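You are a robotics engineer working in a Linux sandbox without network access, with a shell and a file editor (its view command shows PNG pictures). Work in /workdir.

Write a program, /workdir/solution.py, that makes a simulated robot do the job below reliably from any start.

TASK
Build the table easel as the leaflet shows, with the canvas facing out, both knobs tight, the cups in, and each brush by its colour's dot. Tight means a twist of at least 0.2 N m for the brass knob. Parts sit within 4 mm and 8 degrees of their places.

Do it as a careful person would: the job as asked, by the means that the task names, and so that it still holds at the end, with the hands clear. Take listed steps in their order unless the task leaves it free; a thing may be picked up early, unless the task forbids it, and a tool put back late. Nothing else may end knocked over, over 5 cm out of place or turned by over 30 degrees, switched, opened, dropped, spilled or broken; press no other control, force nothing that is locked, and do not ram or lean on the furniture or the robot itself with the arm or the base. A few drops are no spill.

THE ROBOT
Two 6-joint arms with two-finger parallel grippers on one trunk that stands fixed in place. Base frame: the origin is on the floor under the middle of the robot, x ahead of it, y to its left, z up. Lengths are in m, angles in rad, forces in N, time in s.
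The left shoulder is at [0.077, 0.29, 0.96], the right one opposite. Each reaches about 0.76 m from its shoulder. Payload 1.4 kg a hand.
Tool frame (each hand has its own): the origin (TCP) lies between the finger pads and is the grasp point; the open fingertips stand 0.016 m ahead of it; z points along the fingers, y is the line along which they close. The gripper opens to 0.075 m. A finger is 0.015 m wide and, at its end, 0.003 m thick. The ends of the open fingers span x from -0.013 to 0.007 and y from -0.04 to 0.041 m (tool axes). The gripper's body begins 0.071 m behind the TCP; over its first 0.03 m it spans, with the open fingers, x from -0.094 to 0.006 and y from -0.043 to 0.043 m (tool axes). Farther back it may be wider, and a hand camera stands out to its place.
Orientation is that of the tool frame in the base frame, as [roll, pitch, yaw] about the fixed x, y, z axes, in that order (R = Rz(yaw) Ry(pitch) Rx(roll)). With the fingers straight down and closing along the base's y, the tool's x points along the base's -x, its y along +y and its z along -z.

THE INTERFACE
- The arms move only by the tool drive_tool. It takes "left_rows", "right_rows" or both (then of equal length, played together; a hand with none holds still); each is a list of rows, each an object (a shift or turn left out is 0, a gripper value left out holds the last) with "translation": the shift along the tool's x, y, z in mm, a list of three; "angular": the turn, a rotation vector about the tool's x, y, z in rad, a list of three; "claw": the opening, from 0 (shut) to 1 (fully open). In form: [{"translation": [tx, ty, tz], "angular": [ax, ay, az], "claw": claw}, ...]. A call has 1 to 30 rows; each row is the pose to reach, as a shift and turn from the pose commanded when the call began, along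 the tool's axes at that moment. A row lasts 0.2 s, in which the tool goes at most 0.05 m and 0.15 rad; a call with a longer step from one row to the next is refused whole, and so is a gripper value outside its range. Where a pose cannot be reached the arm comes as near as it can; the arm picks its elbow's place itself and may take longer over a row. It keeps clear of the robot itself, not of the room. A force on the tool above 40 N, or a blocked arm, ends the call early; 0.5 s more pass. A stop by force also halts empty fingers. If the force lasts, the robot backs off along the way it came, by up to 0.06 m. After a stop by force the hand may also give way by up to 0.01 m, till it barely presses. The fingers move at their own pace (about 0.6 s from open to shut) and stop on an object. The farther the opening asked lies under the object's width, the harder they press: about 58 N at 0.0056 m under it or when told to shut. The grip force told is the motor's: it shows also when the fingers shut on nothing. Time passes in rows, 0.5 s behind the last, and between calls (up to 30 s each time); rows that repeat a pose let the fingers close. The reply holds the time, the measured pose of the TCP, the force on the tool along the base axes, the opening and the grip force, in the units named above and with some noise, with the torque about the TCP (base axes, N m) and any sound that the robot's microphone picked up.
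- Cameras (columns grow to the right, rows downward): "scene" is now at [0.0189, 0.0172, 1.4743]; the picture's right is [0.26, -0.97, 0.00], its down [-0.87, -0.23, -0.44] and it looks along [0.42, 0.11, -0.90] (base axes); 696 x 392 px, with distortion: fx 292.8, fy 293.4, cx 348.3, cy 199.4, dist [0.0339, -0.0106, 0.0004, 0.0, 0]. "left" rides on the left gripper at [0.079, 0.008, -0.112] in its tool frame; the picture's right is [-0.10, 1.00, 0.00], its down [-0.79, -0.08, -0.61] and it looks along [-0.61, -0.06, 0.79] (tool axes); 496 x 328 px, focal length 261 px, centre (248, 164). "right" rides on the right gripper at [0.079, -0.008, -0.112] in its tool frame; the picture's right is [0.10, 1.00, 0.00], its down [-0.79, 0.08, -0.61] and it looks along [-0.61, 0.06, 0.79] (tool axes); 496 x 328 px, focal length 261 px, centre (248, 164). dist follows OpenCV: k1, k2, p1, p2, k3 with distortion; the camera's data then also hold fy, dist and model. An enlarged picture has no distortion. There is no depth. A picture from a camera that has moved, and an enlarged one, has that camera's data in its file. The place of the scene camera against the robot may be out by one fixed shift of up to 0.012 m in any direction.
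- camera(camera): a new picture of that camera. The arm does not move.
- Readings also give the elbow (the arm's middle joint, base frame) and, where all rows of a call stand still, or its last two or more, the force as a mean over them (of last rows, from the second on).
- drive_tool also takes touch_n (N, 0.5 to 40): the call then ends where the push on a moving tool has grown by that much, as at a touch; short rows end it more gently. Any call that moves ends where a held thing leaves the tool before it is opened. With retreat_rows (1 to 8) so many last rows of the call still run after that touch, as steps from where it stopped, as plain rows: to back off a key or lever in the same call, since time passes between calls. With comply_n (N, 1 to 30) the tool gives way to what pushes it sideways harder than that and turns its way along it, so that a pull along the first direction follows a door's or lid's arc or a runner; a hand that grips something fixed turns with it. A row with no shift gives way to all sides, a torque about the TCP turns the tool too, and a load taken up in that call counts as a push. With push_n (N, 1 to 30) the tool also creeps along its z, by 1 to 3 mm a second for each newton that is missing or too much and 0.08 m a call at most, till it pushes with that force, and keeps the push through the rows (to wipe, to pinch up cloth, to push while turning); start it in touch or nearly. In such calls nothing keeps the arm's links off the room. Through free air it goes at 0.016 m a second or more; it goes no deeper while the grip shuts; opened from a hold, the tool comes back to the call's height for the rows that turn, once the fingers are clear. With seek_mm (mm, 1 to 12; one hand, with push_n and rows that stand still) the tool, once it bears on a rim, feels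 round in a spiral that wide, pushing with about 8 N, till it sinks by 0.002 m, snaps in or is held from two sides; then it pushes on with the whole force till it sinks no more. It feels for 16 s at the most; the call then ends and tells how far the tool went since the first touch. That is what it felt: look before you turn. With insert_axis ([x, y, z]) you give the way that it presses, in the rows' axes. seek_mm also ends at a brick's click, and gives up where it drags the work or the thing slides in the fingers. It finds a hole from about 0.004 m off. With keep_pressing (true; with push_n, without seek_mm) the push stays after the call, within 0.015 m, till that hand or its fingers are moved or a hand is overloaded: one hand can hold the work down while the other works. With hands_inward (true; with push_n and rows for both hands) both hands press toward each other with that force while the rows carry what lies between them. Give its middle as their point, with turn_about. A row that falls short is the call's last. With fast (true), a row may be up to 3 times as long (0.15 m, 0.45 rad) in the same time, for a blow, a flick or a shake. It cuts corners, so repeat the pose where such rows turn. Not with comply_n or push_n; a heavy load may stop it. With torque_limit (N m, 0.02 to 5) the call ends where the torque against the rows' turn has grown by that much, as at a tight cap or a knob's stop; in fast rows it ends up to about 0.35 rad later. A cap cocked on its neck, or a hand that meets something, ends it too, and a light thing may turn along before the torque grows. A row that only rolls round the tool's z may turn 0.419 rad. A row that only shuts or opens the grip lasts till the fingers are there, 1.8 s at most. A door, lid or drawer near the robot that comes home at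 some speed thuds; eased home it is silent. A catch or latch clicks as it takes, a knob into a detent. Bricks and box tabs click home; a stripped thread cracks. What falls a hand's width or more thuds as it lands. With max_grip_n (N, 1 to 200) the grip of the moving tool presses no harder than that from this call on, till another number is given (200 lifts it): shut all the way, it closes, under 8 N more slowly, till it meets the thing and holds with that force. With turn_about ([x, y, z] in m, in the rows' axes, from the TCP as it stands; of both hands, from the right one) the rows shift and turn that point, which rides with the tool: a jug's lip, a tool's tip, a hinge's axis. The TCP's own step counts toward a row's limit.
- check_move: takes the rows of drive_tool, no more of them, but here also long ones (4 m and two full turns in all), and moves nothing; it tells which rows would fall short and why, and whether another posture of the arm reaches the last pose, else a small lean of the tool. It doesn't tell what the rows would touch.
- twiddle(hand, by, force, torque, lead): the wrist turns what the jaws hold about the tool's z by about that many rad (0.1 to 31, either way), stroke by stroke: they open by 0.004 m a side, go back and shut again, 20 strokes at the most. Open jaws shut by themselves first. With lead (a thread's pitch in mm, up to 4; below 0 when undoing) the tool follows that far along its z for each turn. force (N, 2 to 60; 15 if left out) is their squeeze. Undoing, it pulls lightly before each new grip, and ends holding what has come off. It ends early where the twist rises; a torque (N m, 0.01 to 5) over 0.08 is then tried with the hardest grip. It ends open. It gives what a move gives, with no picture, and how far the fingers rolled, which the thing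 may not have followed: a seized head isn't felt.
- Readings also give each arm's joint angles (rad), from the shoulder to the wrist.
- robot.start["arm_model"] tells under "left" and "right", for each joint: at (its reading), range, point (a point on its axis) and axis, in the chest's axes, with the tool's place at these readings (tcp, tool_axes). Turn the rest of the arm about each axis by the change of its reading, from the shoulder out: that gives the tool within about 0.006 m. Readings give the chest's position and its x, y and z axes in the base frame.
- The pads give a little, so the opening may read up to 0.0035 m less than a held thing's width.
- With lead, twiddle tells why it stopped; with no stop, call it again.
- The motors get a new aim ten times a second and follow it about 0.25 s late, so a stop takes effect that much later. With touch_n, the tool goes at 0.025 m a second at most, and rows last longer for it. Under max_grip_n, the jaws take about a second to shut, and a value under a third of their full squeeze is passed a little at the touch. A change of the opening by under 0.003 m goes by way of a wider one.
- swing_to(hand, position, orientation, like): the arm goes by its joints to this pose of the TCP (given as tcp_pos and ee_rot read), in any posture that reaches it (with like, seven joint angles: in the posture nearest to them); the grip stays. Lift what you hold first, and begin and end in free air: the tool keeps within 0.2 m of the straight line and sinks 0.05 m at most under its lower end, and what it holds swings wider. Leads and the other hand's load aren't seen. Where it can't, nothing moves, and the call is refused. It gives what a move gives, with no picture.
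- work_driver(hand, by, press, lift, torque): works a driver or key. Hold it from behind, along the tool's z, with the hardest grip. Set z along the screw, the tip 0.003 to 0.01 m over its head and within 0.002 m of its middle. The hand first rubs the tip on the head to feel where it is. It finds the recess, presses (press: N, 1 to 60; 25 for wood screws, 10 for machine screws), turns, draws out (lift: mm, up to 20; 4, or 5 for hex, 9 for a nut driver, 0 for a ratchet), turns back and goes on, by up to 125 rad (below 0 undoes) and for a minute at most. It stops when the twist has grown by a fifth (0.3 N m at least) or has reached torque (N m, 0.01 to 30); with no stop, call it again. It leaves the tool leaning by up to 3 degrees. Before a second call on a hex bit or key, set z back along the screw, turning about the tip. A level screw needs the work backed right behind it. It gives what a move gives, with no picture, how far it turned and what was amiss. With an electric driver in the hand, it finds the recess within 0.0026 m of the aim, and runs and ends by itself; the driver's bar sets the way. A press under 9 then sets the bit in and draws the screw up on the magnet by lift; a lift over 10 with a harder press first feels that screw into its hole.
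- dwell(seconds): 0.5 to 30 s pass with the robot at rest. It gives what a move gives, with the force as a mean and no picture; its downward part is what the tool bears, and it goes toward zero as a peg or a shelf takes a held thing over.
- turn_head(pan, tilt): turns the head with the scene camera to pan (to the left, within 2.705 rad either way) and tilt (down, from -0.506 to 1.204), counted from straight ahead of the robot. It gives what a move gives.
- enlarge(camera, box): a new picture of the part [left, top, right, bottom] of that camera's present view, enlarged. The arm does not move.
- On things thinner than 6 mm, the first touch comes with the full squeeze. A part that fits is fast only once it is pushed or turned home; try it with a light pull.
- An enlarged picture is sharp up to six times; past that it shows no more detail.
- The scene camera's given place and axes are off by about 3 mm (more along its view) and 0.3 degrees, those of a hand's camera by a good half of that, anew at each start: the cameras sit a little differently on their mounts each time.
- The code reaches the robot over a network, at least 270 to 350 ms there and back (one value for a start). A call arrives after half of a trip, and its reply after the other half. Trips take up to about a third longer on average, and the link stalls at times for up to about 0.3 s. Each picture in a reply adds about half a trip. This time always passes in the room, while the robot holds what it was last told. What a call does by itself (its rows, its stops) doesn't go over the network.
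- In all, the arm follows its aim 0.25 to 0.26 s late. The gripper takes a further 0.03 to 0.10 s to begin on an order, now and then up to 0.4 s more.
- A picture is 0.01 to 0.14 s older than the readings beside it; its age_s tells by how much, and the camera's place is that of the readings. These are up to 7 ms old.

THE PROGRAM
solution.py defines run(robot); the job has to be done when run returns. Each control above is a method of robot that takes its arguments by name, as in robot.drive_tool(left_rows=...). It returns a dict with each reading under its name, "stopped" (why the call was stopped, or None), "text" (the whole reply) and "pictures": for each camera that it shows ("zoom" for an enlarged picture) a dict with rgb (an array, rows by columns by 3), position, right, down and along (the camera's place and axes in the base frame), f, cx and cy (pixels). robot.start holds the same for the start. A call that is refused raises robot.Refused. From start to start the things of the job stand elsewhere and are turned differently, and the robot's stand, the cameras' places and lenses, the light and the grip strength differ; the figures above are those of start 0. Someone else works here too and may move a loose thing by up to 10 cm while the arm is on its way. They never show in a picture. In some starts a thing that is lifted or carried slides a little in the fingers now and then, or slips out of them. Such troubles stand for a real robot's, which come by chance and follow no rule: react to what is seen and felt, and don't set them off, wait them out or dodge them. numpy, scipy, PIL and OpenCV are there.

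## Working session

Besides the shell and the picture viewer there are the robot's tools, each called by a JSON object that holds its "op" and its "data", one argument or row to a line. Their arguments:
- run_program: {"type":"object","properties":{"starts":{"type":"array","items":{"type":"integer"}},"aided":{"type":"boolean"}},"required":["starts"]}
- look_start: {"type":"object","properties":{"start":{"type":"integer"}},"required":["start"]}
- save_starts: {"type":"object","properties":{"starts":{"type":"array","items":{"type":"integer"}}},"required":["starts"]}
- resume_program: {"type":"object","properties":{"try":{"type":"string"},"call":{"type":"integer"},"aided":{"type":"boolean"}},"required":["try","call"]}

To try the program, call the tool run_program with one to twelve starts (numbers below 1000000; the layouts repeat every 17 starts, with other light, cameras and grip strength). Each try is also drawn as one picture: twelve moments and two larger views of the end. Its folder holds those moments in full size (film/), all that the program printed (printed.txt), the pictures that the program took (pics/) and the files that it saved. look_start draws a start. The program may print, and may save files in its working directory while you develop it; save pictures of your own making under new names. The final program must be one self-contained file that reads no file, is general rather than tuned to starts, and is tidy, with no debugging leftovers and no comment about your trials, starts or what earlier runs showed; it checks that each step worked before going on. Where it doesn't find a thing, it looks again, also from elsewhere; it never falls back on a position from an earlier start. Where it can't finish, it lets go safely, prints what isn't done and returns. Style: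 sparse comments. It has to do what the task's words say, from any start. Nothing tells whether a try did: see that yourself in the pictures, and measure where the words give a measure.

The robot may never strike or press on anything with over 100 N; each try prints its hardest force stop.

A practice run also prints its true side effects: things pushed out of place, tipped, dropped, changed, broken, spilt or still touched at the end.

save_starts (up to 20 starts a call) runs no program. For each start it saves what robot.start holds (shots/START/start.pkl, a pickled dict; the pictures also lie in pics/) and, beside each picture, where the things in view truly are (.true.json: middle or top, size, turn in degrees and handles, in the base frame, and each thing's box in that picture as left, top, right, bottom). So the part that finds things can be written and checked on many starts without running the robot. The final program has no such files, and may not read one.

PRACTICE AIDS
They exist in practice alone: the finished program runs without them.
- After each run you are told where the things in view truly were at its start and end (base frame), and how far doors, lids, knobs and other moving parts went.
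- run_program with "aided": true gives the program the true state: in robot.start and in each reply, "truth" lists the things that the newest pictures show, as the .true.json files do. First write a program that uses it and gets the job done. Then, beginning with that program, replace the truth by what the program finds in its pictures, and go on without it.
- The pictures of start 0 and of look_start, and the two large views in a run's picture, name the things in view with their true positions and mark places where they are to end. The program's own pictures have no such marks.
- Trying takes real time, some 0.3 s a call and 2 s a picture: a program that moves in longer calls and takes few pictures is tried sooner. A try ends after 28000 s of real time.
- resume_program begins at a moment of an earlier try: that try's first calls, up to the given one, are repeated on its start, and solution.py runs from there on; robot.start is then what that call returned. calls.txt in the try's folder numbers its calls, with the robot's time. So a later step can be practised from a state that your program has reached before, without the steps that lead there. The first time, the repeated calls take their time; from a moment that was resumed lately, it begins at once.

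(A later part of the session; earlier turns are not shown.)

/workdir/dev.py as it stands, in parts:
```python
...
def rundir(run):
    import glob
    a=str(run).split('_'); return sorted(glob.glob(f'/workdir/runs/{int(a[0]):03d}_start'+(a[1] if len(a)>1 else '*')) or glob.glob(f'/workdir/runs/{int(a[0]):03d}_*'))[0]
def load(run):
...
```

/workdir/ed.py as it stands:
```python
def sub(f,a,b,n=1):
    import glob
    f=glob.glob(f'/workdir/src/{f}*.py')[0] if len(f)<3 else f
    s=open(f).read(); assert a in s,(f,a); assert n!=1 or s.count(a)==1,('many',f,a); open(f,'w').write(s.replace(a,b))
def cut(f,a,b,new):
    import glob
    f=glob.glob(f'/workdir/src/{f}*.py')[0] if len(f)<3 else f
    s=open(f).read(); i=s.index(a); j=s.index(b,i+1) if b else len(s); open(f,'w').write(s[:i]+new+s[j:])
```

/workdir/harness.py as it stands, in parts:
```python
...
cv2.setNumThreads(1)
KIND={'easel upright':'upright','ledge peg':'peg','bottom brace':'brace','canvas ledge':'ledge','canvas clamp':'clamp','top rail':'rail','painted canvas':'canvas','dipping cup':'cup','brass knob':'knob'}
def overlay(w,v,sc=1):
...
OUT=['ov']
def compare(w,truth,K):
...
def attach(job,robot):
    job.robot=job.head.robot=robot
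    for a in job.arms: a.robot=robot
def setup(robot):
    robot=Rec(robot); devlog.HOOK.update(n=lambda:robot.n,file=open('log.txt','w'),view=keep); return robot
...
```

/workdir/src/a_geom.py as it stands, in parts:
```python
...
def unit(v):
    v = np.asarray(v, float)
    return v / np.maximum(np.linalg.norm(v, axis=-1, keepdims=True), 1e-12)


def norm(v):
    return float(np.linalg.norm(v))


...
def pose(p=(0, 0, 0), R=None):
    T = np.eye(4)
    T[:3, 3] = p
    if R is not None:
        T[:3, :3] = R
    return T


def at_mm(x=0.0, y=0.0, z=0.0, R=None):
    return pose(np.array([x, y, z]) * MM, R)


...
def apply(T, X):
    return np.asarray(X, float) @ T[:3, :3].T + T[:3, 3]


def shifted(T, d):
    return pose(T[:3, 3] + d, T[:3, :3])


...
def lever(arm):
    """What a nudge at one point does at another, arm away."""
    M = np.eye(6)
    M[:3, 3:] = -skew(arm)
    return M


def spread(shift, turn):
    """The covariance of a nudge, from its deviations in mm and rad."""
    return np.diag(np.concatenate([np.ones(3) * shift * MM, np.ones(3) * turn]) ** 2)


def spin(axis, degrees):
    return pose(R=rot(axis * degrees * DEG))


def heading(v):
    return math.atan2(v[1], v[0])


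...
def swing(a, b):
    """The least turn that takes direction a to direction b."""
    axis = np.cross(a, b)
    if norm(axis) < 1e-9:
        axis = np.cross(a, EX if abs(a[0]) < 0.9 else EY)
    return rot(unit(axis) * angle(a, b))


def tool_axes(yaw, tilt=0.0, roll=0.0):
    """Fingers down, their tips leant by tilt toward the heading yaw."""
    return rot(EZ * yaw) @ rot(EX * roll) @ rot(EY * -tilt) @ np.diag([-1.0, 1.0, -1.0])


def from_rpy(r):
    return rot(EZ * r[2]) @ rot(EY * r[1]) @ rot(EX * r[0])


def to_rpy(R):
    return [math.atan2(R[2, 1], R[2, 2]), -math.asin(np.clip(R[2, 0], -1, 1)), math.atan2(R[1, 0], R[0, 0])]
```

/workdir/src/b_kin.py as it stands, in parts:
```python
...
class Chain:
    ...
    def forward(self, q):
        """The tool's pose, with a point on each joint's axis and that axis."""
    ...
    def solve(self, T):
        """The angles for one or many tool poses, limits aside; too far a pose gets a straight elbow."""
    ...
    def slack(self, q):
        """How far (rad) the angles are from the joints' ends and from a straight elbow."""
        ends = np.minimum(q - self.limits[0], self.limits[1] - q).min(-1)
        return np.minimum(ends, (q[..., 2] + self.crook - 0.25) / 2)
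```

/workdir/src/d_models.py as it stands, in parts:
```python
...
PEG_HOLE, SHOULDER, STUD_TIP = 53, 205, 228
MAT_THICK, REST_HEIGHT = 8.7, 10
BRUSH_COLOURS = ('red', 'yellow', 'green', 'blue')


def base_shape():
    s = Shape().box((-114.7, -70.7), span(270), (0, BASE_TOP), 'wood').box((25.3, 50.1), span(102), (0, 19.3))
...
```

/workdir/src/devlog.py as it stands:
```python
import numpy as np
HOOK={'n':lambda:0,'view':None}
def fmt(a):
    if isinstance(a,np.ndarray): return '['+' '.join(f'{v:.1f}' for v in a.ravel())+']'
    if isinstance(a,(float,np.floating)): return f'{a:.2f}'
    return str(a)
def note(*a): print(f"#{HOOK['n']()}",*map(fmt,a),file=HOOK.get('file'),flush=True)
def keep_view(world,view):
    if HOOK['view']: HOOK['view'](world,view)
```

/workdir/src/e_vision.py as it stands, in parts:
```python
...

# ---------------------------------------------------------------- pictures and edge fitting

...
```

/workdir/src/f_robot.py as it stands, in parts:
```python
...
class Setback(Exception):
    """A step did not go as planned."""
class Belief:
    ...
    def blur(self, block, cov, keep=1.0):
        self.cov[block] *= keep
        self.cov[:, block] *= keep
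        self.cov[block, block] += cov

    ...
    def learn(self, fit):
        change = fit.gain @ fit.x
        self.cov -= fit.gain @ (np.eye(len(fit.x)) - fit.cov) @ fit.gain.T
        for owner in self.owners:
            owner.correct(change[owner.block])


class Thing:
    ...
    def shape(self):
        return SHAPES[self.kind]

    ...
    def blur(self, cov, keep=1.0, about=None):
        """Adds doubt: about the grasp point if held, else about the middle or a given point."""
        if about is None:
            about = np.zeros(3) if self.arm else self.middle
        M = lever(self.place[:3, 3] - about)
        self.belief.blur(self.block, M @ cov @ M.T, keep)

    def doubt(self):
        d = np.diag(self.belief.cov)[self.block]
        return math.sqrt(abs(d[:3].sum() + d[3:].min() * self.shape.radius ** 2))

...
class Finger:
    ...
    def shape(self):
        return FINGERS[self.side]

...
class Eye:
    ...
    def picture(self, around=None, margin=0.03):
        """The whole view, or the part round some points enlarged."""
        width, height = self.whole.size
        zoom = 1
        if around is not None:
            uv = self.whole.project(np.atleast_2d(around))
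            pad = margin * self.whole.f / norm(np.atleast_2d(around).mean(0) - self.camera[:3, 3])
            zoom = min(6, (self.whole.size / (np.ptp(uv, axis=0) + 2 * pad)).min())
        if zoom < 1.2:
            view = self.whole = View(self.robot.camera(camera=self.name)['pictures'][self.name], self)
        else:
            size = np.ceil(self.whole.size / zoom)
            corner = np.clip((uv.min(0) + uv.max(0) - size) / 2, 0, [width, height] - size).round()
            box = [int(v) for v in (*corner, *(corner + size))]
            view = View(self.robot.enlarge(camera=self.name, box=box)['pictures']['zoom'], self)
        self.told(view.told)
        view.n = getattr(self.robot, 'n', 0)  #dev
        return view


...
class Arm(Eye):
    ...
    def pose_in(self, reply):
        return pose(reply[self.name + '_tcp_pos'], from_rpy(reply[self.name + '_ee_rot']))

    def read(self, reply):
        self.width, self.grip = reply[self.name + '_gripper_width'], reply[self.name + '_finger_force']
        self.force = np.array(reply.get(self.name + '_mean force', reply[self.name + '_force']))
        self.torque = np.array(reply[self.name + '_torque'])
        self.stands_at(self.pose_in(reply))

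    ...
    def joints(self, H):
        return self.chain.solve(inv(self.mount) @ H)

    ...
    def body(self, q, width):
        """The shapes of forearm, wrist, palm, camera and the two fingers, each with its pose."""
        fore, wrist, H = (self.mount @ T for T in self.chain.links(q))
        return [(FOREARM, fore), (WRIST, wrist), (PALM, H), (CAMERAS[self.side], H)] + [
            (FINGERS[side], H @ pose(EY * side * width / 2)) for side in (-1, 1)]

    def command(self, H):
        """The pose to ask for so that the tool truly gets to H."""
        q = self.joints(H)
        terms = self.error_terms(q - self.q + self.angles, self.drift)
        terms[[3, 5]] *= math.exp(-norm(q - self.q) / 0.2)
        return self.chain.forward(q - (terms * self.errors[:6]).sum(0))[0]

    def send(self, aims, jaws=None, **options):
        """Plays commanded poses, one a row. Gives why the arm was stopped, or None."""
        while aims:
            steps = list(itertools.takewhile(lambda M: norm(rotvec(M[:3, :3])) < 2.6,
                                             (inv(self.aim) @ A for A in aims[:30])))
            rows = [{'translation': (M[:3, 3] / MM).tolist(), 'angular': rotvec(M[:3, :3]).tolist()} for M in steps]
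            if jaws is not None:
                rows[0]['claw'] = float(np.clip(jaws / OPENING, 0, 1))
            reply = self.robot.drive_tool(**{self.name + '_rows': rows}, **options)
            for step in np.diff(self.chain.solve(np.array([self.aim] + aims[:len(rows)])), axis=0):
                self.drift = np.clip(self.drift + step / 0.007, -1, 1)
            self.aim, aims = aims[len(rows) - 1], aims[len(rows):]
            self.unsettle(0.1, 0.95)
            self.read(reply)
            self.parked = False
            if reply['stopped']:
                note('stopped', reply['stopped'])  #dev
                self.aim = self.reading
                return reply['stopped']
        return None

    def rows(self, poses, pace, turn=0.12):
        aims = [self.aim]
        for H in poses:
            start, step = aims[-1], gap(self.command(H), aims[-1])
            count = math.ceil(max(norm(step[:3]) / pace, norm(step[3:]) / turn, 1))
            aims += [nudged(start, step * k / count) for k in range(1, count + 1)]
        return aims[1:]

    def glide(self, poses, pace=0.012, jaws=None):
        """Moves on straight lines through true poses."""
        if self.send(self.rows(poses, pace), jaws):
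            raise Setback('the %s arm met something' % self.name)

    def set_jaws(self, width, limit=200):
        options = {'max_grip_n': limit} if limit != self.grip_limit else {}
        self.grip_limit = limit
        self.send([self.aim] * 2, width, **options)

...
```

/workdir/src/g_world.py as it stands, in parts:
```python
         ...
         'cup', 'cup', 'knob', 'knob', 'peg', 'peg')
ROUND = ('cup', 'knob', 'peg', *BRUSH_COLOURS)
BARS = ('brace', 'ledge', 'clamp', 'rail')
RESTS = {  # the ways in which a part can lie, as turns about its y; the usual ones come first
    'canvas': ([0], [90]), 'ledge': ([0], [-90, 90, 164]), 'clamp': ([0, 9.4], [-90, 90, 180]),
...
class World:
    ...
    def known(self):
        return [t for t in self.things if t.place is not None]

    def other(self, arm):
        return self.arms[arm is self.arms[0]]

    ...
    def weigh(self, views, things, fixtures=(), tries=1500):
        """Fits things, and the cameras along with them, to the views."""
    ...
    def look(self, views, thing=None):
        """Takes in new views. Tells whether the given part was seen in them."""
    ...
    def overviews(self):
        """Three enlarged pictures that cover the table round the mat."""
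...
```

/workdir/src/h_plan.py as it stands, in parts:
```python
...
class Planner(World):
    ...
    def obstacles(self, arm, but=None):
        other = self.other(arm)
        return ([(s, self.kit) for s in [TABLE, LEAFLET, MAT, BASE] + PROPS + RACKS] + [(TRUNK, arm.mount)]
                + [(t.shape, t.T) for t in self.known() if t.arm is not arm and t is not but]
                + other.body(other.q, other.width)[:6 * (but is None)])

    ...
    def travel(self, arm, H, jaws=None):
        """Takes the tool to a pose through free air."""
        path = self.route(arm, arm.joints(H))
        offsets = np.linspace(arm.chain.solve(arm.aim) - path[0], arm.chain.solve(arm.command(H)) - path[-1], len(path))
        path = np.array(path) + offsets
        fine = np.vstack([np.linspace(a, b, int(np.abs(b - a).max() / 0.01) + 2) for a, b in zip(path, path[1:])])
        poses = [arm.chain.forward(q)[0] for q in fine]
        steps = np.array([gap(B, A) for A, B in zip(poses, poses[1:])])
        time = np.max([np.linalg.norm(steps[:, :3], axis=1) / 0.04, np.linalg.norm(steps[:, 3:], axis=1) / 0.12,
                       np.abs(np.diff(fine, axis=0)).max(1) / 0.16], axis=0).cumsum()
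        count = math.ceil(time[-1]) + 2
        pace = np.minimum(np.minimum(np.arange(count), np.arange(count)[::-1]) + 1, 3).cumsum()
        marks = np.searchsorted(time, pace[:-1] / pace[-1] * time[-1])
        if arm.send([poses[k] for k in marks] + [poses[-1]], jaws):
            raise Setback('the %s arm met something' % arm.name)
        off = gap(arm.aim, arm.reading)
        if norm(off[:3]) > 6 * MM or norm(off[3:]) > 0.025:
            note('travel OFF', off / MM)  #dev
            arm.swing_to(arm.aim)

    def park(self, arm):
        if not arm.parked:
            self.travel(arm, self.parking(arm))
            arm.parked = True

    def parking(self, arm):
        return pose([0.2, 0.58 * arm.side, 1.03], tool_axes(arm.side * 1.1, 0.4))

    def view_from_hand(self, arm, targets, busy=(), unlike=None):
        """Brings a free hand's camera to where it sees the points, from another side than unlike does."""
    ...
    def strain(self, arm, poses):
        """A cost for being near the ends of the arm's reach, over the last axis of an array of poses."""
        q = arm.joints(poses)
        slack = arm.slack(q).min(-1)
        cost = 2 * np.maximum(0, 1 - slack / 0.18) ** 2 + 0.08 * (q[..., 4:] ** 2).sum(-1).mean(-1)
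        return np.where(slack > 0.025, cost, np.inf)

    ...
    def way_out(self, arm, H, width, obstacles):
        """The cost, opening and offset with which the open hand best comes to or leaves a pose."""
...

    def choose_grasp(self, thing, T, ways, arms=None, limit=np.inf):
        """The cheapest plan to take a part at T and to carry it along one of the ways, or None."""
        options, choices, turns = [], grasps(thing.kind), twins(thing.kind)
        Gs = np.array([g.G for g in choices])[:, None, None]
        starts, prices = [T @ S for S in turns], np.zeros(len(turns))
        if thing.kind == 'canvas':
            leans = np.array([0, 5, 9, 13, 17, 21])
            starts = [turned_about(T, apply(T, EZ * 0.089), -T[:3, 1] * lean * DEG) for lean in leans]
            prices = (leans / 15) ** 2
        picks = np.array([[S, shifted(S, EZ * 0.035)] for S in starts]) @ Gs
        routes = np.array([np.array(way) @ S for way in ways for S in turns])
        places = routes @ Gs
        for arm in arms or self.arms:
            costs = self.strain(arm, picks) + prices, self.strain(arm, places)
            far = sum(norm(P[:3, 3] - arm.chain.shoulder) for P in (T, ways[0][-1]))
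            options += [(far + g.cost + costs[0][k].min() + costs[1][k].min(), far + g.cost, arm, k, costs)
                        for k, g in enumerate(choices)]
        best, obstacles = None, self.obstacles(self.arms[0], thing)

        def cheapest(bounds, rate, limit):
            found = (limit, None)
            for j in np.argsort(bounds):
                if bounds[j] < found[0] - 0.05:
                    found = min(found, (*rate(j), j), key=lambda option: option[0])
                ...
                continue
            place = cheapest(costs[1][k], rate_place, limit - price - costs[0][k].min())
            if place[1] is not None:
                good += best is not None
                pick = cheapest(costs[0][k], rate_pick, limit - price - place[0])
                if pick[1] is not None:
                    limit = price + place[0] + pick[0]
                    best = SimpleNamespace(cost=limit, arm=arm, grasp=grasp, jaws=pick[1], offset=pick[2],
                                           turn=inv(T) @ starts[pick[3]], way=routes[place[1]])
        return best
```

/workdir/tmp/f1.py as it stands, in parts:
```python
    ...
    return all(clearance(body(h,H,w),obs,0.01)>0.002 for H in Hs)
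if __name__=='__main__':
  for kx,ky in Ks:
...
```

```bash
cd /workdir && python - <<'E'
from ed import *
sub('f',"""        width, height = self.whole.size
""","")
sub('f',"0, [width, height] - size)","0, self.whole.size - size)")
sub('g',"""ROUND = ('cup', 'knob', 'peg', *BRUSH_COLOURS)
BARS = ('brace', 'ledge', 'clamp', 'rail')
""","")
sub('d',"""'green', 'blue')
""","""'green', 'blue')
ROUND = ('cup', 'knob', 'peg', *BRUSH_COLOURS)
BARS = ('brace', 'ledge', 'clamp', 'rail')
""")
sub('f',"""        M = lever(self.place[:3, 3] - about)
""","""        M = lever(self.place[:3, 3] - about)
        if self.kind in ROUND:
            M = M @ block_diag(np.eye(3), np.eye(3) - np.outer(self.place[:3, 2], self.place[:3, 2]))
""")
sub('f',"d[3:].min() * self.shape.radius ** 2","np.median(d[3:]) * self.shape.radius ** 2")
cut('f',"    def glide(self","    def set_jaws",'''    def play(self, aims, jaws=None):
        if self.send(aims, jaws):
            raise Setback('the %s arm met something' % self.name)

    def glide(self, poses, pace=0.012, jaws=None):
        """Moves on straight lines through true poses."""
        self.play(self.rows(poses, pace), jaws)

    def settle(self, H, within=0.7 * MM):
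        """Gets close to a pose in spite of the joints' friction, by a tremble that dies away."""
        aims = self.rows([H], 0.01)[:-1]
        for _ in range(3):
            q = self.chain.solve(self.command(H))
            self.play(aims + [self.chain.forward(q + a * MM)[0] for a in (8, 8, -6, -6, 4, 4, -2, -2, 0, 0)])
            aims, off = [], gap(H, self.H)
            note('  settle', off / MM)  #dev
            if norm(off[:3]) < within:
                break
            within *= 1.4

''')
sub('h',"""        if arm.send([poses[k] for k in marks] + [poses[-1]], jaws):
            raise Setback('the %s arm met something' % arm.name)
""","""        arm.play([poses[k] for k in marks] + [poses[-1]], jaws)
""")
sub('h','''thing, T, ways, arms=None, limit=np.inf):
        """The cheapest plan to take a part at T and to carry it along one of the ways, or None."""''','''thing, T, seats, limit=np.inf):
        """The cheapest plan to take a part at T and to bring it into one of the seats, or None."""''')
sub('h',"""        routes = np.array([np.array(way) @ S for way in ways for S in turns])
        places = routes @ Gs
        for arm in arms or self.arms:
            costs = self.strain(arm, picks) + prices, self.strain(arm, places)
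            far = sum(norm(P[:3, 3] - arm.chain.shoulder) for P in (T, ways[0][-1]))
""","""        ends = list(itertools.product(seats, turns))
        places = np.concatenate([seat.way() @ turns[:, None] for seat in seats]) @ Gs
        for arm in self.arms:
            costs = self.strain(arm, picks) + prices, self.strain(arm, places) + [seat.cost for seat, _ in ends]
            far = sum(norm(P[:3, 3] - arm.chain.shoulder) for P in (T, seats[0].short(0)))
""")
sub('h',"way=routes[place[1]])","seat=ends[place[1]][0], twin=ends[place[1]][1])")
E
cat > src/i_job.py <<'E'
from h_plan import *  #dev


# ---------------------------------------------------------------- the job

class Seat:
    """A part's place. short(d) is its pose d mm before it is home; it first engages at depth mm."""

    def __init__(self, short, depth, press, cost=0.0):
        self.short, self.depth, self.press, self.cost = short, depth, press, cost

    def way(self):
        marks = [self.depth + 16, *np.linspace(self.depth, 0, int(self.depth / 17) + 2)]
        return np.array([self.short(d) for d in marks])

    def axis(self):
        return unit(self.short(0)[:3, 3] - self.short(1)[:3, 3])

    def left(self, thing):
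        """How many mm the part still has to go."""
        return float((self.short(0)[:3, 3] - thing.T[:3, 3]) @ self.axis()) / MM


class Job(Planner):
    def survey(self):
        for arm in self.arms:
            arm.swing_to(self.parking(arm))
            arm.parked = True
        for pan, tilt in ((0.1, 1.0), (0.5, 0.9), (-0.4, 0.9), (0.0, 0.7)):
            if self.find_kit(self.head.turn(pan, tilt)):
                break
        else:
            raise Setback('the mat with the base was not found')
        views = self.overviews()
        for thing in self.things:
            self.find(thing, views[1::-1] + views[2:] if thing.kind in BARS else views)
        for arm in self.arms:
            for x, y, z, yaw, tilt in ((-0.2, 0.3, 0.25, 0.0, 0.15), (-0.17, 0.38, 0.16, -0.5, 0.35)):
                place = apply(self.kit, [x, y * arm.side, z])
                place[0] = max(place[0], 0.24)
                self.travel(arm, pose(place, tool_axes(yaw * arm.side, tilt)), OPENING)
                view = arm.picture()
                fit = self.weigh([view], arm.fingers)
                self.belief.learn(fit)
                note('fingers', fit.count, fit.match, arm.errors[7] / MM)  #dev
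                self.look([view])
            self.park(arm)

    # Where the parts belong

    def post(self, y):
        posts = [t for t in self.things if t.kind == 'upright' and t.fitted]
        return min(posts, key=lambda t: norm(t.T[:3, 3] - apply(self.kit, EY * y * MM)))

    def across(self, z):
        """The frame midway between the uprights, z mm above their feet."""
        a, b = (apply(self.post(y).T, EZ * z * MM) for y in POSTS)
        return pose((a + b) / 2, rot(EZ * (heading(a - b) - math.pi / 2)))

    def hole_seats(self, x, y, depth, press):
        return [Seat(lambda d: self.kit @ at_mm(x, y, BASE_TOP - depth + d), depth, press)]

    def peg_seats(self, y):
        def short(d):
            T = self.post(y).T
            T = T @ spin(EZ, 180 * (T[:3, 0] @ self.kit[:3, 0] < 0))
            return T @ at_mm(-7 - d, 0, PEG_HOLE) @ spin(EY, 90)
        return [Seat(short, 28, 8)]

    def bar_seats(self, z):
        """Over the thin studs a bar may lean toward the robot, which lets the arm reach farther."""
        def leaning(most):
            def short(d):
                lean = np.interp(z + d, (175, 195, 212), (0, min(most, 5), most)) * np.clip(d / 15, 0, 1)
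                return self.across(z + d + 6) @ spin(EY, -lean) @ at_mm(z=-6)
            return Seat(short, STUD_TIP - z, 4, most / 15)
        return [leaning(most) for most in (0, 8, 15)]

    def canvas_seats(self):
        def leaning(most):
            def short(d):
                return self.across(LEDGE_AT + 11.8 + d) @ at_mm(-14.8) @ spin(EY, -np.interp(d, (0, 12), (most / 3, most)))
            return Seat(short, 11.8, 3, most / 10)
        return [leaning(most) for most in (3, 7, 11)]

    def knob_seats(self, y):
        return [Seat(lambda d: self.post(y).T @ at_mm(z=SHOULDER + 9.8 + d), STUD_TIP - SHOULDER - 9.8, 0)]

    def steps(self):
        sides = list(zip(('left', 'right'), POSTS))
        return [
            *[(side + ' upright', 'upright', lambda y=y: self.hole_seats(0, y, MORTISE_DEPTH, 10)) for side, y in sides],
            ('brace', 'brace', lambda: self.bar_seats(MORTISE_DEPTH)),
            *[(side + ' peg', 'peg', lambda y=y: self.peg_seats(y)) for side, y in sides],
            ('ledge', 'ledge', lambda: self.bar_seats(LEDGE_AT)),
            ('canvas', 'canvas', self.canvas_seats),
            ('clamp', 'clamp', lambda: self.bar_seats(LEDGE_AT + 111.6)),
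            ('top rail', 'rail', lambda: self.bar_seats(SHOULDER)),
            *[(side + ' knob', 'knob', lambda y=y: self.knob_seats(y)) for side, y in sides],
            *[(side + ' cup', 'cup', lambda hole=hole: self.hole_seats(*hole, CUP_DEPTH, 5))
              for (side, _), hole in zip(sides, CUP_HOLES)],
            *[(colour + ' brush', colour, lambda k=k: self.hole_seats(*BRUSH_HOLES[k], BRUSH_DEPTH, 5))
              for k, colour in enumerate(BRUSH_COLOURS)]]

    # Handling

    def pick_up(self, thing, plan):
        arm, G = plan.arm, plan.turn @ plan.grasp.G
        self.park(self.other(arm))
        self.travel(arm, shifted(thing.T @ G, plan.offset), plan.jaws)
        for share in (1, 0.6, 0.6):
            if share < 1:
                arm.glide([shifted(thing.T @ G, plan.offset * share)])
            before = inv(arm.H) @ thing.T @ G
            thing.blur(spread((1.5, 1.5, 0.3), (0.005, 0.005, 0.02)))
            if not self.look([arm.picture()], thing):
                raise Setback('the %s is not where it was' % thing.kind)
            if norm(gap(inv(arm.H) @ thing.T @ G, before)[:3]) < 2.5 * MM:
                break
        arm.glide([shifted(thing.T @ G, plan.offset * share) for share in (0.6, 0.3, 0.05)], 0.008)
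        for _ in range(3):
            off = gap(thing.T @ G, arm.H)
            note('  grasp off', off / MM)  #dev
            if norm(off[:3]) < 1.2 * MM:
                break
            arm.play([shifted(arm.aim, off[:3])] * 2)
        x, _, z, _, turn, _ = gap(inv(thing.T @ G) @ arm.H, np.eye(4))
        arm.set_jaws(0)
        note('gripped', arm.width / MM, plan.grasp.width / MM, arm.grip, arm.force)  #dev
        if abs(arm.width - plan.grasp.width + MM) > 4 * MM:
            raise Setback('the grasp missed the %s' % thing.kind)
        thing.put(inv(plan.grasp.G @ pose([x, 0, z], rot(EY * turn))), spread((1.5, 0.6, 1.5), 0.05), arm)
        arm.glide([shifted(arm.H, EZ * 0.035)], 0.006)

    def watch(self, thing, spot, watcher=None, loose=1.0):
        """Measures a held part against the easel with all cameras that see it."""
        arm = thing.arm
        views = [arm.picture(), self.head.picture([spot, thing.middle], max(thing.shape.high[1], 0.03))]
        if watcher:
            views.append(watcher.picture(spot, 0.065))
        thing.blur(spread((0.3, 0.15, 0.3), (0.004, 0.008, 0.004)) * loose ** 2)
        if not self.look(views, thing):
            thing.blur(spread((6, 1, 6), (0.08, 0.2, 0.08)))
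            if not self.follow(thing, views, 5000):
                raise Setback('the %s is not seen in the hand' % thing.kind)

    def rub(self, thing, plan, marks, radii):
        """Takes the held part along its way, circling round it so that it does not catch."""
        arm, side = thing.arm, swing(EZ, plan.seat.axis())
        marks, radii = np.broadcast_arrays(marks, radii)
        poses = [shifted(plan.seat.short(d) @ plan.twin @ inv(thing.place), side @ rot(EZ * 1.1 * k)[:, 0] * r * MM)
                 for k, (d, r) in enumerate([*zip(marks, radii), (marks[-1], 0), (marks[-1], 0)])]
        arm.glide(poses, 0.02)
        note('  rub', marks[-1], 'left', plan.seat.left(thing), gap(thing.T, plan.seat.short(plan.seat.left(thing)) @ plan.twin) / MM, arm.force)  #dev
        return plan.seat.left(thing)

    def insert(self, thing, plan):
        arm, seat = plan.arm, plan.seat

        def tool(d):
            return seat.short(d) @ plan.twin @ inv(thing.place)

        mouth, watcher = seat.short(seat.depth)[:3, 3], None
        self.look([arm.picture()], thing)
        self.travel(arm, tool(seat.depth + 16))
        if thing.kind == 'upright' and self.view_from_hand(self.other(arm), mouth, arm.body(arm.joints(tool(0)), 0.04)):
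            watcher = self.other(arm)
            self.look([watcher.picture()])
        self.watch(thing, mouth, watcher, 6)
        wide = thing.kind in BARS
        for attempt in range(4):
            for _ in range(3):
                arm.settle(tool(seat.depth + 5), (1.5 if wide else 0.8) * MM)
                self.watch(thing, mouth, watcher)
                off = gap(thing.T, seat.short(seat.depth + 5) @ plan.twin)
                note('  hover off', off / MM)  #dev
                if norm(off[:3]) < 1.8 * MM and norm(off[3:]) < 0.025:
                    break
            left = self.rub(thing, plan, np.linspace(seat.depth + 3, seat.depth - 8, 12), 1.5)
            if left > seat.depth - 4:
                left = self.rub(thing, plan, seat.depth - 7, np.linspace(2, 6, 26))
            if left < seat.depth - 4:
                break
            note('not in')  #dev
            arm.glide([tool(seat.depth + 7)])
        else:
            raise Setback('the %s does not go in' % thing.kind)
        if seat.depth > 40:
            self.rub(thing, plan, np.linspace(seat.depth - 8, seat.depth - 18, 4), 0)
            self.watch(thing, mouth)
            self.rub(thing, plan, np.linspace(seat.depth - 18, seat.depth - 50, 14), 1.5)
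            self.watch(thing, thing.middle)
            left = self.rub(thing, plan, np.linspace(seat.depth - 50, 3, int(seat.depth / 8)), 1.5)
        self.rub(thing, plan, np.linspace(left - 2, -seat.press, int((left + seat.press) / 2) + 2), 1.5)
        self.watch(thing, thing.middle, watcher, 3)
        note('pushed', seat.left(thing))  #dev
        arm.glide([tool(seat.left(thing) - 1)])

    def let_go(self, thing):
        arm = thing.arm
        _, jaws, offset = self.way_out(arm, arm.H, arm.width, self.obstacles(arm, thing))
        if jaws is None:
            note('NO WAY OUT')  #dev
            jaws, offset = arm.width + 8 * MM, unit(EZ - arm.H[:3, 2]) * 0.035
        thing.put(thing.T, spread(1.5, 0.03))
        arm.set_jaws(jaws)
        arm.glide([shifted(arm.H, offset)], 0.008)
        return self.look([arm.picture(), self.head.picture(apply(thing.T, thing.shape.points))], thing)

    def fit_part(self, kind, seats):
        thing = plan = None
        for candidate in self.known():
            if candidate.kind == kind and not candidate.fitted:
                better = self.choose_grasp(candidate, candidate.T, seats, plan.cost if plan else np.inf)
                if better:
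                    thing, plan = candidate, better
        if plan is None:
            raise Setback('no grasp serves for the %s' % kind)
        note('PLAN', plan.arm.name, plan.cost, plan.grasp.G[:3, 3] / MM, 'z', (plan.seat.short(0) @ plan.twin @ plan.grasp.G)[:3, 2] * 10, 'jaws', plan.jaws / MM, 'seat', plan.seat.cost)  #dev
        self.pick_up(thing, plan)
        self.insert(thing, plan)
        seen = self.let_go(thing)
        note('RESULT', kind, seen, gap(thing.T, plan.seat.short(0) @ plan.twin) / MM)  #dev
        thing.fitted = True
E
python - <<'E'
from ed import *
sub('d',"MAT_THICK, REST","MORTISE_DEPTH, CUP_DEPTH, BRUSH_DEPTH, LEDGE_AT = 24, 16, 22, 60\nMAT_THICK, REST")
E
cat >> harness.py <<'E'
def checkpoint(job,robot,k):
    attach(job,None); pickle.dump((job,robot.n),open(f'ck{k}.pkl','wb')); attach(job,robot)
def restore(run,k,robot):
    job,n=pickle.load(open(rundir(run)+f'/ck{k}.pkl','rb')); attach(job,robot); robot.n=n; return job
def drive(robot,first=0,last=99,src=None):
    import traceback
    robot=setup(robot); t0=time.time()
    try:
        if src: job=restore(src,first,robot)
        else:
            job=Job(robot); job.survey()
            tr=robot.start['truth']; b=[t for t in tr if t['name']=='bottom brace']
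            if b: b=b[0]['centre']; compare(job,tr,np.array([b[0]+.03,b[1]-.19,.749]))
        for k,(name,kind,seats) in list(enumerate(job.steps()))[first:last+2]:
            checkpoint(job,robot,k); note('STEP',k,name,'real',round(time.time()-t0),'cpu',round(time.process_time()))
            if k<=last: job.fit_part(kind,seats())
    except Exception: note('CRASH',traceback.format_exc(-3))
E
cat > mock.py <<'E'
"""kinematic dry run without pictures: python mock.py layouts..."""
from harness import *
import traceback,io
class Mock:
    Refused=type('Refused',(Exception,),{})
    def __init__(s,n):
        s.start=pickle.load(open(f'/workdir/shots/{n}/start.pkl','rb')); s.n=0; s.t=0; s.pics=0; s.r={k:v for k,v in s.start.items() if k!='pictures'}; s.r['stopped']=None
        s.c={h:pose(s.r[h+'_tcp_pos'],from_rpy(s.r[h+'_ee_rot'])) for h in('left','right')}
    def rep(s):
        s.n+=1; s.t+=.9
        for h,T in s.c.items(): s.r[h+'_tcp_pos']=T[:3,3].copy(); s.r[h+'_ee_rot']=to_rpy(T[:3,:3])
        return dict(s.r)
    def swing_to(s,hand,position,orientation): s.c[hand]=pose(position,from_rpy(orientation)); return s.rep()
    def turn_head(s,**k): return s.rep()
    dwell=turn_head
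    def drive_tool(s,**kw):
        for a in s.job.arms:
            h=a.name; rows=kw.get(h+'_rows')
            if not rows: continue
            C=s.c[h]; s.t+=.2*len(rows); assert len(rows)<=30
            for r in rows:
                T=C@pose(np.array(r['translation'])*MM,rot(r['angular'])); d=gap(T,s.c[h]); s.c[h]=T
                assert norm(d[:3])<=.05 and norm(d[3:])<=.15,d
                if a.chain.slack(a.chain.solve(T))<-0.02: note('MOCK unreachable',a.chain.slack(a.chain.solve(T)))
                if 'claw' in r: s.r[h+'_gripper_width']=r['claw']*.075 or s.w; s.r[h+'_finger_force']=0 if r['claw'] else 44
        return s.rep()
    def camera(s,camera,box=None):
        s.n+=1; s.t+=.5; s.pics+=1; p=dict(s.start['pictures'][camera]); p['dist']=None
        for a in s.job.arms:
            if a.name==camera: T=s.c[camera]@a.lens; p.update(position=T[:3,3],right=T[:3,0],down=T[:3,1],along=T[:3,2])
        return {'pictures':{camera:p,'zoom':p}}
    enlarge=camera
def truth(n):
    import json,glob
    out=[]
    for f in glob.glob(f'/workdir/shots/{n}/pics/*.true.json'):
        out+=[t for t in json.load(open(f))['things'] if not any(t['name']==u['name'] and norm(np.subtract(t['centre'],u['centre']))<.003 for u in out)]
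    return out
class MJ(Job):
    def find_kit(s,v):
        b=[t for t in s.tr if t['name']=='bottom brace'][0]['centre']; s.kit=pose([b[0]+.03,b[1]-.19,.749]); return True
    def orient(s,*a,**k): return True
    def follow(s,t,*a,**k):
        p=getattr(s,'plan',None)
        if p and t is s.thing and not t.arm and norm(t.T[:3,3]-p.seat.short(0)[:3,3])<.02: t.place=p.seat.short(0)@p.twin
        return True
    def pick_up(s,t,p): s.robot.w=p.grasp.width; s.plan=None; r=Job.pick_up(s,t,p); s.plan=p; s.thing=t; return r
    def rub(s,t,p,m,r): return Job.rub(s,t,p,np.maximum(m,1),r)
    def find(s,thing,views):
        for t in s.tr:
            k=KIND.get(t['name'],t['name'].split()[0])
            if k==thing.kind:
                s.tr.remove(t); R=(spin(EZ,t['yaw']+90)@spin(EY,t['tilt']))[:3,:3]; X=thing.shape.points@R.T
                T=pose(np.array(t['centre'])-(X.min(0)+X.max(0))/2,R); break
        else: T=s.kit@at_mm(-120,-395,0)
        thing.put(T,spread(.1,.001)); return True
def dry(n,verbose=False):
    r=Mock(n); j=r.job=MJ(r); j.tr=truth(n); f=io.StringIO(); devlog.HOOK.update(n=lambda:r.n,file=f); j.survey(); out=[]
    for name,kind,seats in j.steps():
        t0=time.time()
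        try: j.fit_part(kind,seats()); out.append(f'{kind[:3]}:{j.plan.arm.name[0]}{j.plan.cost:.1f}'+(f'({time.time()-t0:.0f}s)' if time.time()-t0>4 else ''))
        except Setback as e:
            out.append(f'{kind}:FAIL {e}({time.time()-t0:.0f}s)'); t=[t for t in j.things if t.kind==kind and not t.fitted][0]; t.put(seats()[0].short(0),spread(.1,.001)); t.fitted=True
    print(n,j.kit[:2,3],*out,f'calls {r.n} pics {r.pics} t {r.t:.0f}')
    L=[l for l in f.getvalue().splitlines() if any(k in l for k in('MOCK','NO WAY','OFF')+(('PLAN','route') if verbose else ()))]
    if L: print('\n'.join(L[:60 if verbose else 4]))
if __name__=='__main__':
    for n in sys.argv[1:]: dry(int(n),len(sys.argv)==2)
E
python mock.py 0
```

```text
0 [0.52 0.1 ] upr:l1.6 upr:r1.6 bra:l3.0 peg:FAIL no free way for the left arm(3s) peg:FAIL no free way for the left arm(2s) ledge:FAIL no free way for the left arm(4s) can:r3.5 cla:l2.9 rai:l1.6 kno:l2.5 kno:r2.6 cup:l1.2 cup:r1.2 red:r2.4 yel:r2.2 gre:r1.9 blu:r1.9 calls 360 pics 164 t 621
#18 PLAN left 1.59 [-1.7 0.0 131.0] z [8.7 0.0 -5.0] jaws 36.00 seat 0.00
#18   route 17
#25   route 0
#26   route 3
#45 PLAN right 1.63 [-1.7 0.0 131.0] z [8.7 0.0 -5.0] jaws 36.00 seat 0.00
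#45   route 17
#46   route 3
#53   route 0
#73 PLAN left 2.99 [-2.7 22.8 18.5] z [2.0 -2.6 -9.4] jaws 49.56 seat 0.53
#73   route 9
#74   route 5
#81   route 2
#103 PLAN left 2.64 [-10.0 0.0 -20.4] z [6.4 -5.4 -5.4] jaws 30.00 seat 0.00
#103 PLAN right 2.51 [-10.0 0.0 -20.4] z [6.4 5.4 -5.4] jaws 30.00 seat 0.00
#103 PLAN left 2.99 [-7.8 31.8 18.8] z [1.4 -1.7 -9.8] jaws 60.82 seat 0.53
#103 PLAN right 3.53 [-0.0 18.5 90.3] z [0.3 7.7 -6.4] jaws 28.90 seat 0.70
#103   route 11
#105   route 0
#113   route 30
#128 PLAN left 2.94 [-9.5 19.1 17.8] z [1.6 0.9 -9.8] jaws 58.15 seat 0.53
#128   route 0
#137   route 9
#159 PLAN left 1.64 [-2.1 6.9 17.0] z [1.4 -5.7 -8.1] jaws 44.98 seat 0.00
#159   route 0
#166   route 2
#181 PLAN left 2.46 [-5.9 0.0 19.7] z [4.8 -1.3 -8.7] jaws 41.80 seat 0.00
#181   route 0
#188   route 2
#203 PLAN right 2.57 [-7.9 0.0 18.9] z [5.6 3.2 -7.7] jaws 41.80 seat 0.00
#211   route 0
#226 PLAN left 1.19 [-5.6 0.0 41.7] z [5.0 0.0 -8.7] jaws 46.00 seat 0.00
#227   route 17
#234   route 16
#249 PLAN right 1.19 [-5.6 0.0 41.7] z [5.0 0.0 -8.7] jaws 46.00 seat 0.00
#249   route 0
#257   route 21
#272 PLAN right 2.40 [-1.5 0.0 61.3] z [3.8 6.6 -6.4] jaws 30.00 seat 0.00
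#272   route 16
#279   route 11
#294 PLAN right 2.22 [-1.3 0.0 53.5] z [1.7 6.2 -7.7] jaws 30.00 seat 0.00
#294   route 10
#301   route 9
#316 PLAN right 1.94 [-1.3 0.0 53.5] z [5.6 3.2 -7.7] jaws 30.00 seat 0.00
#316   route 16
#323   route 5
#338 PLAN right 1.94 [-1.3 0.0 53.5] z [3.2 5.6 -7.7] jaws 30.00 seat 0.00
#338   route 16
#345   route 0
```

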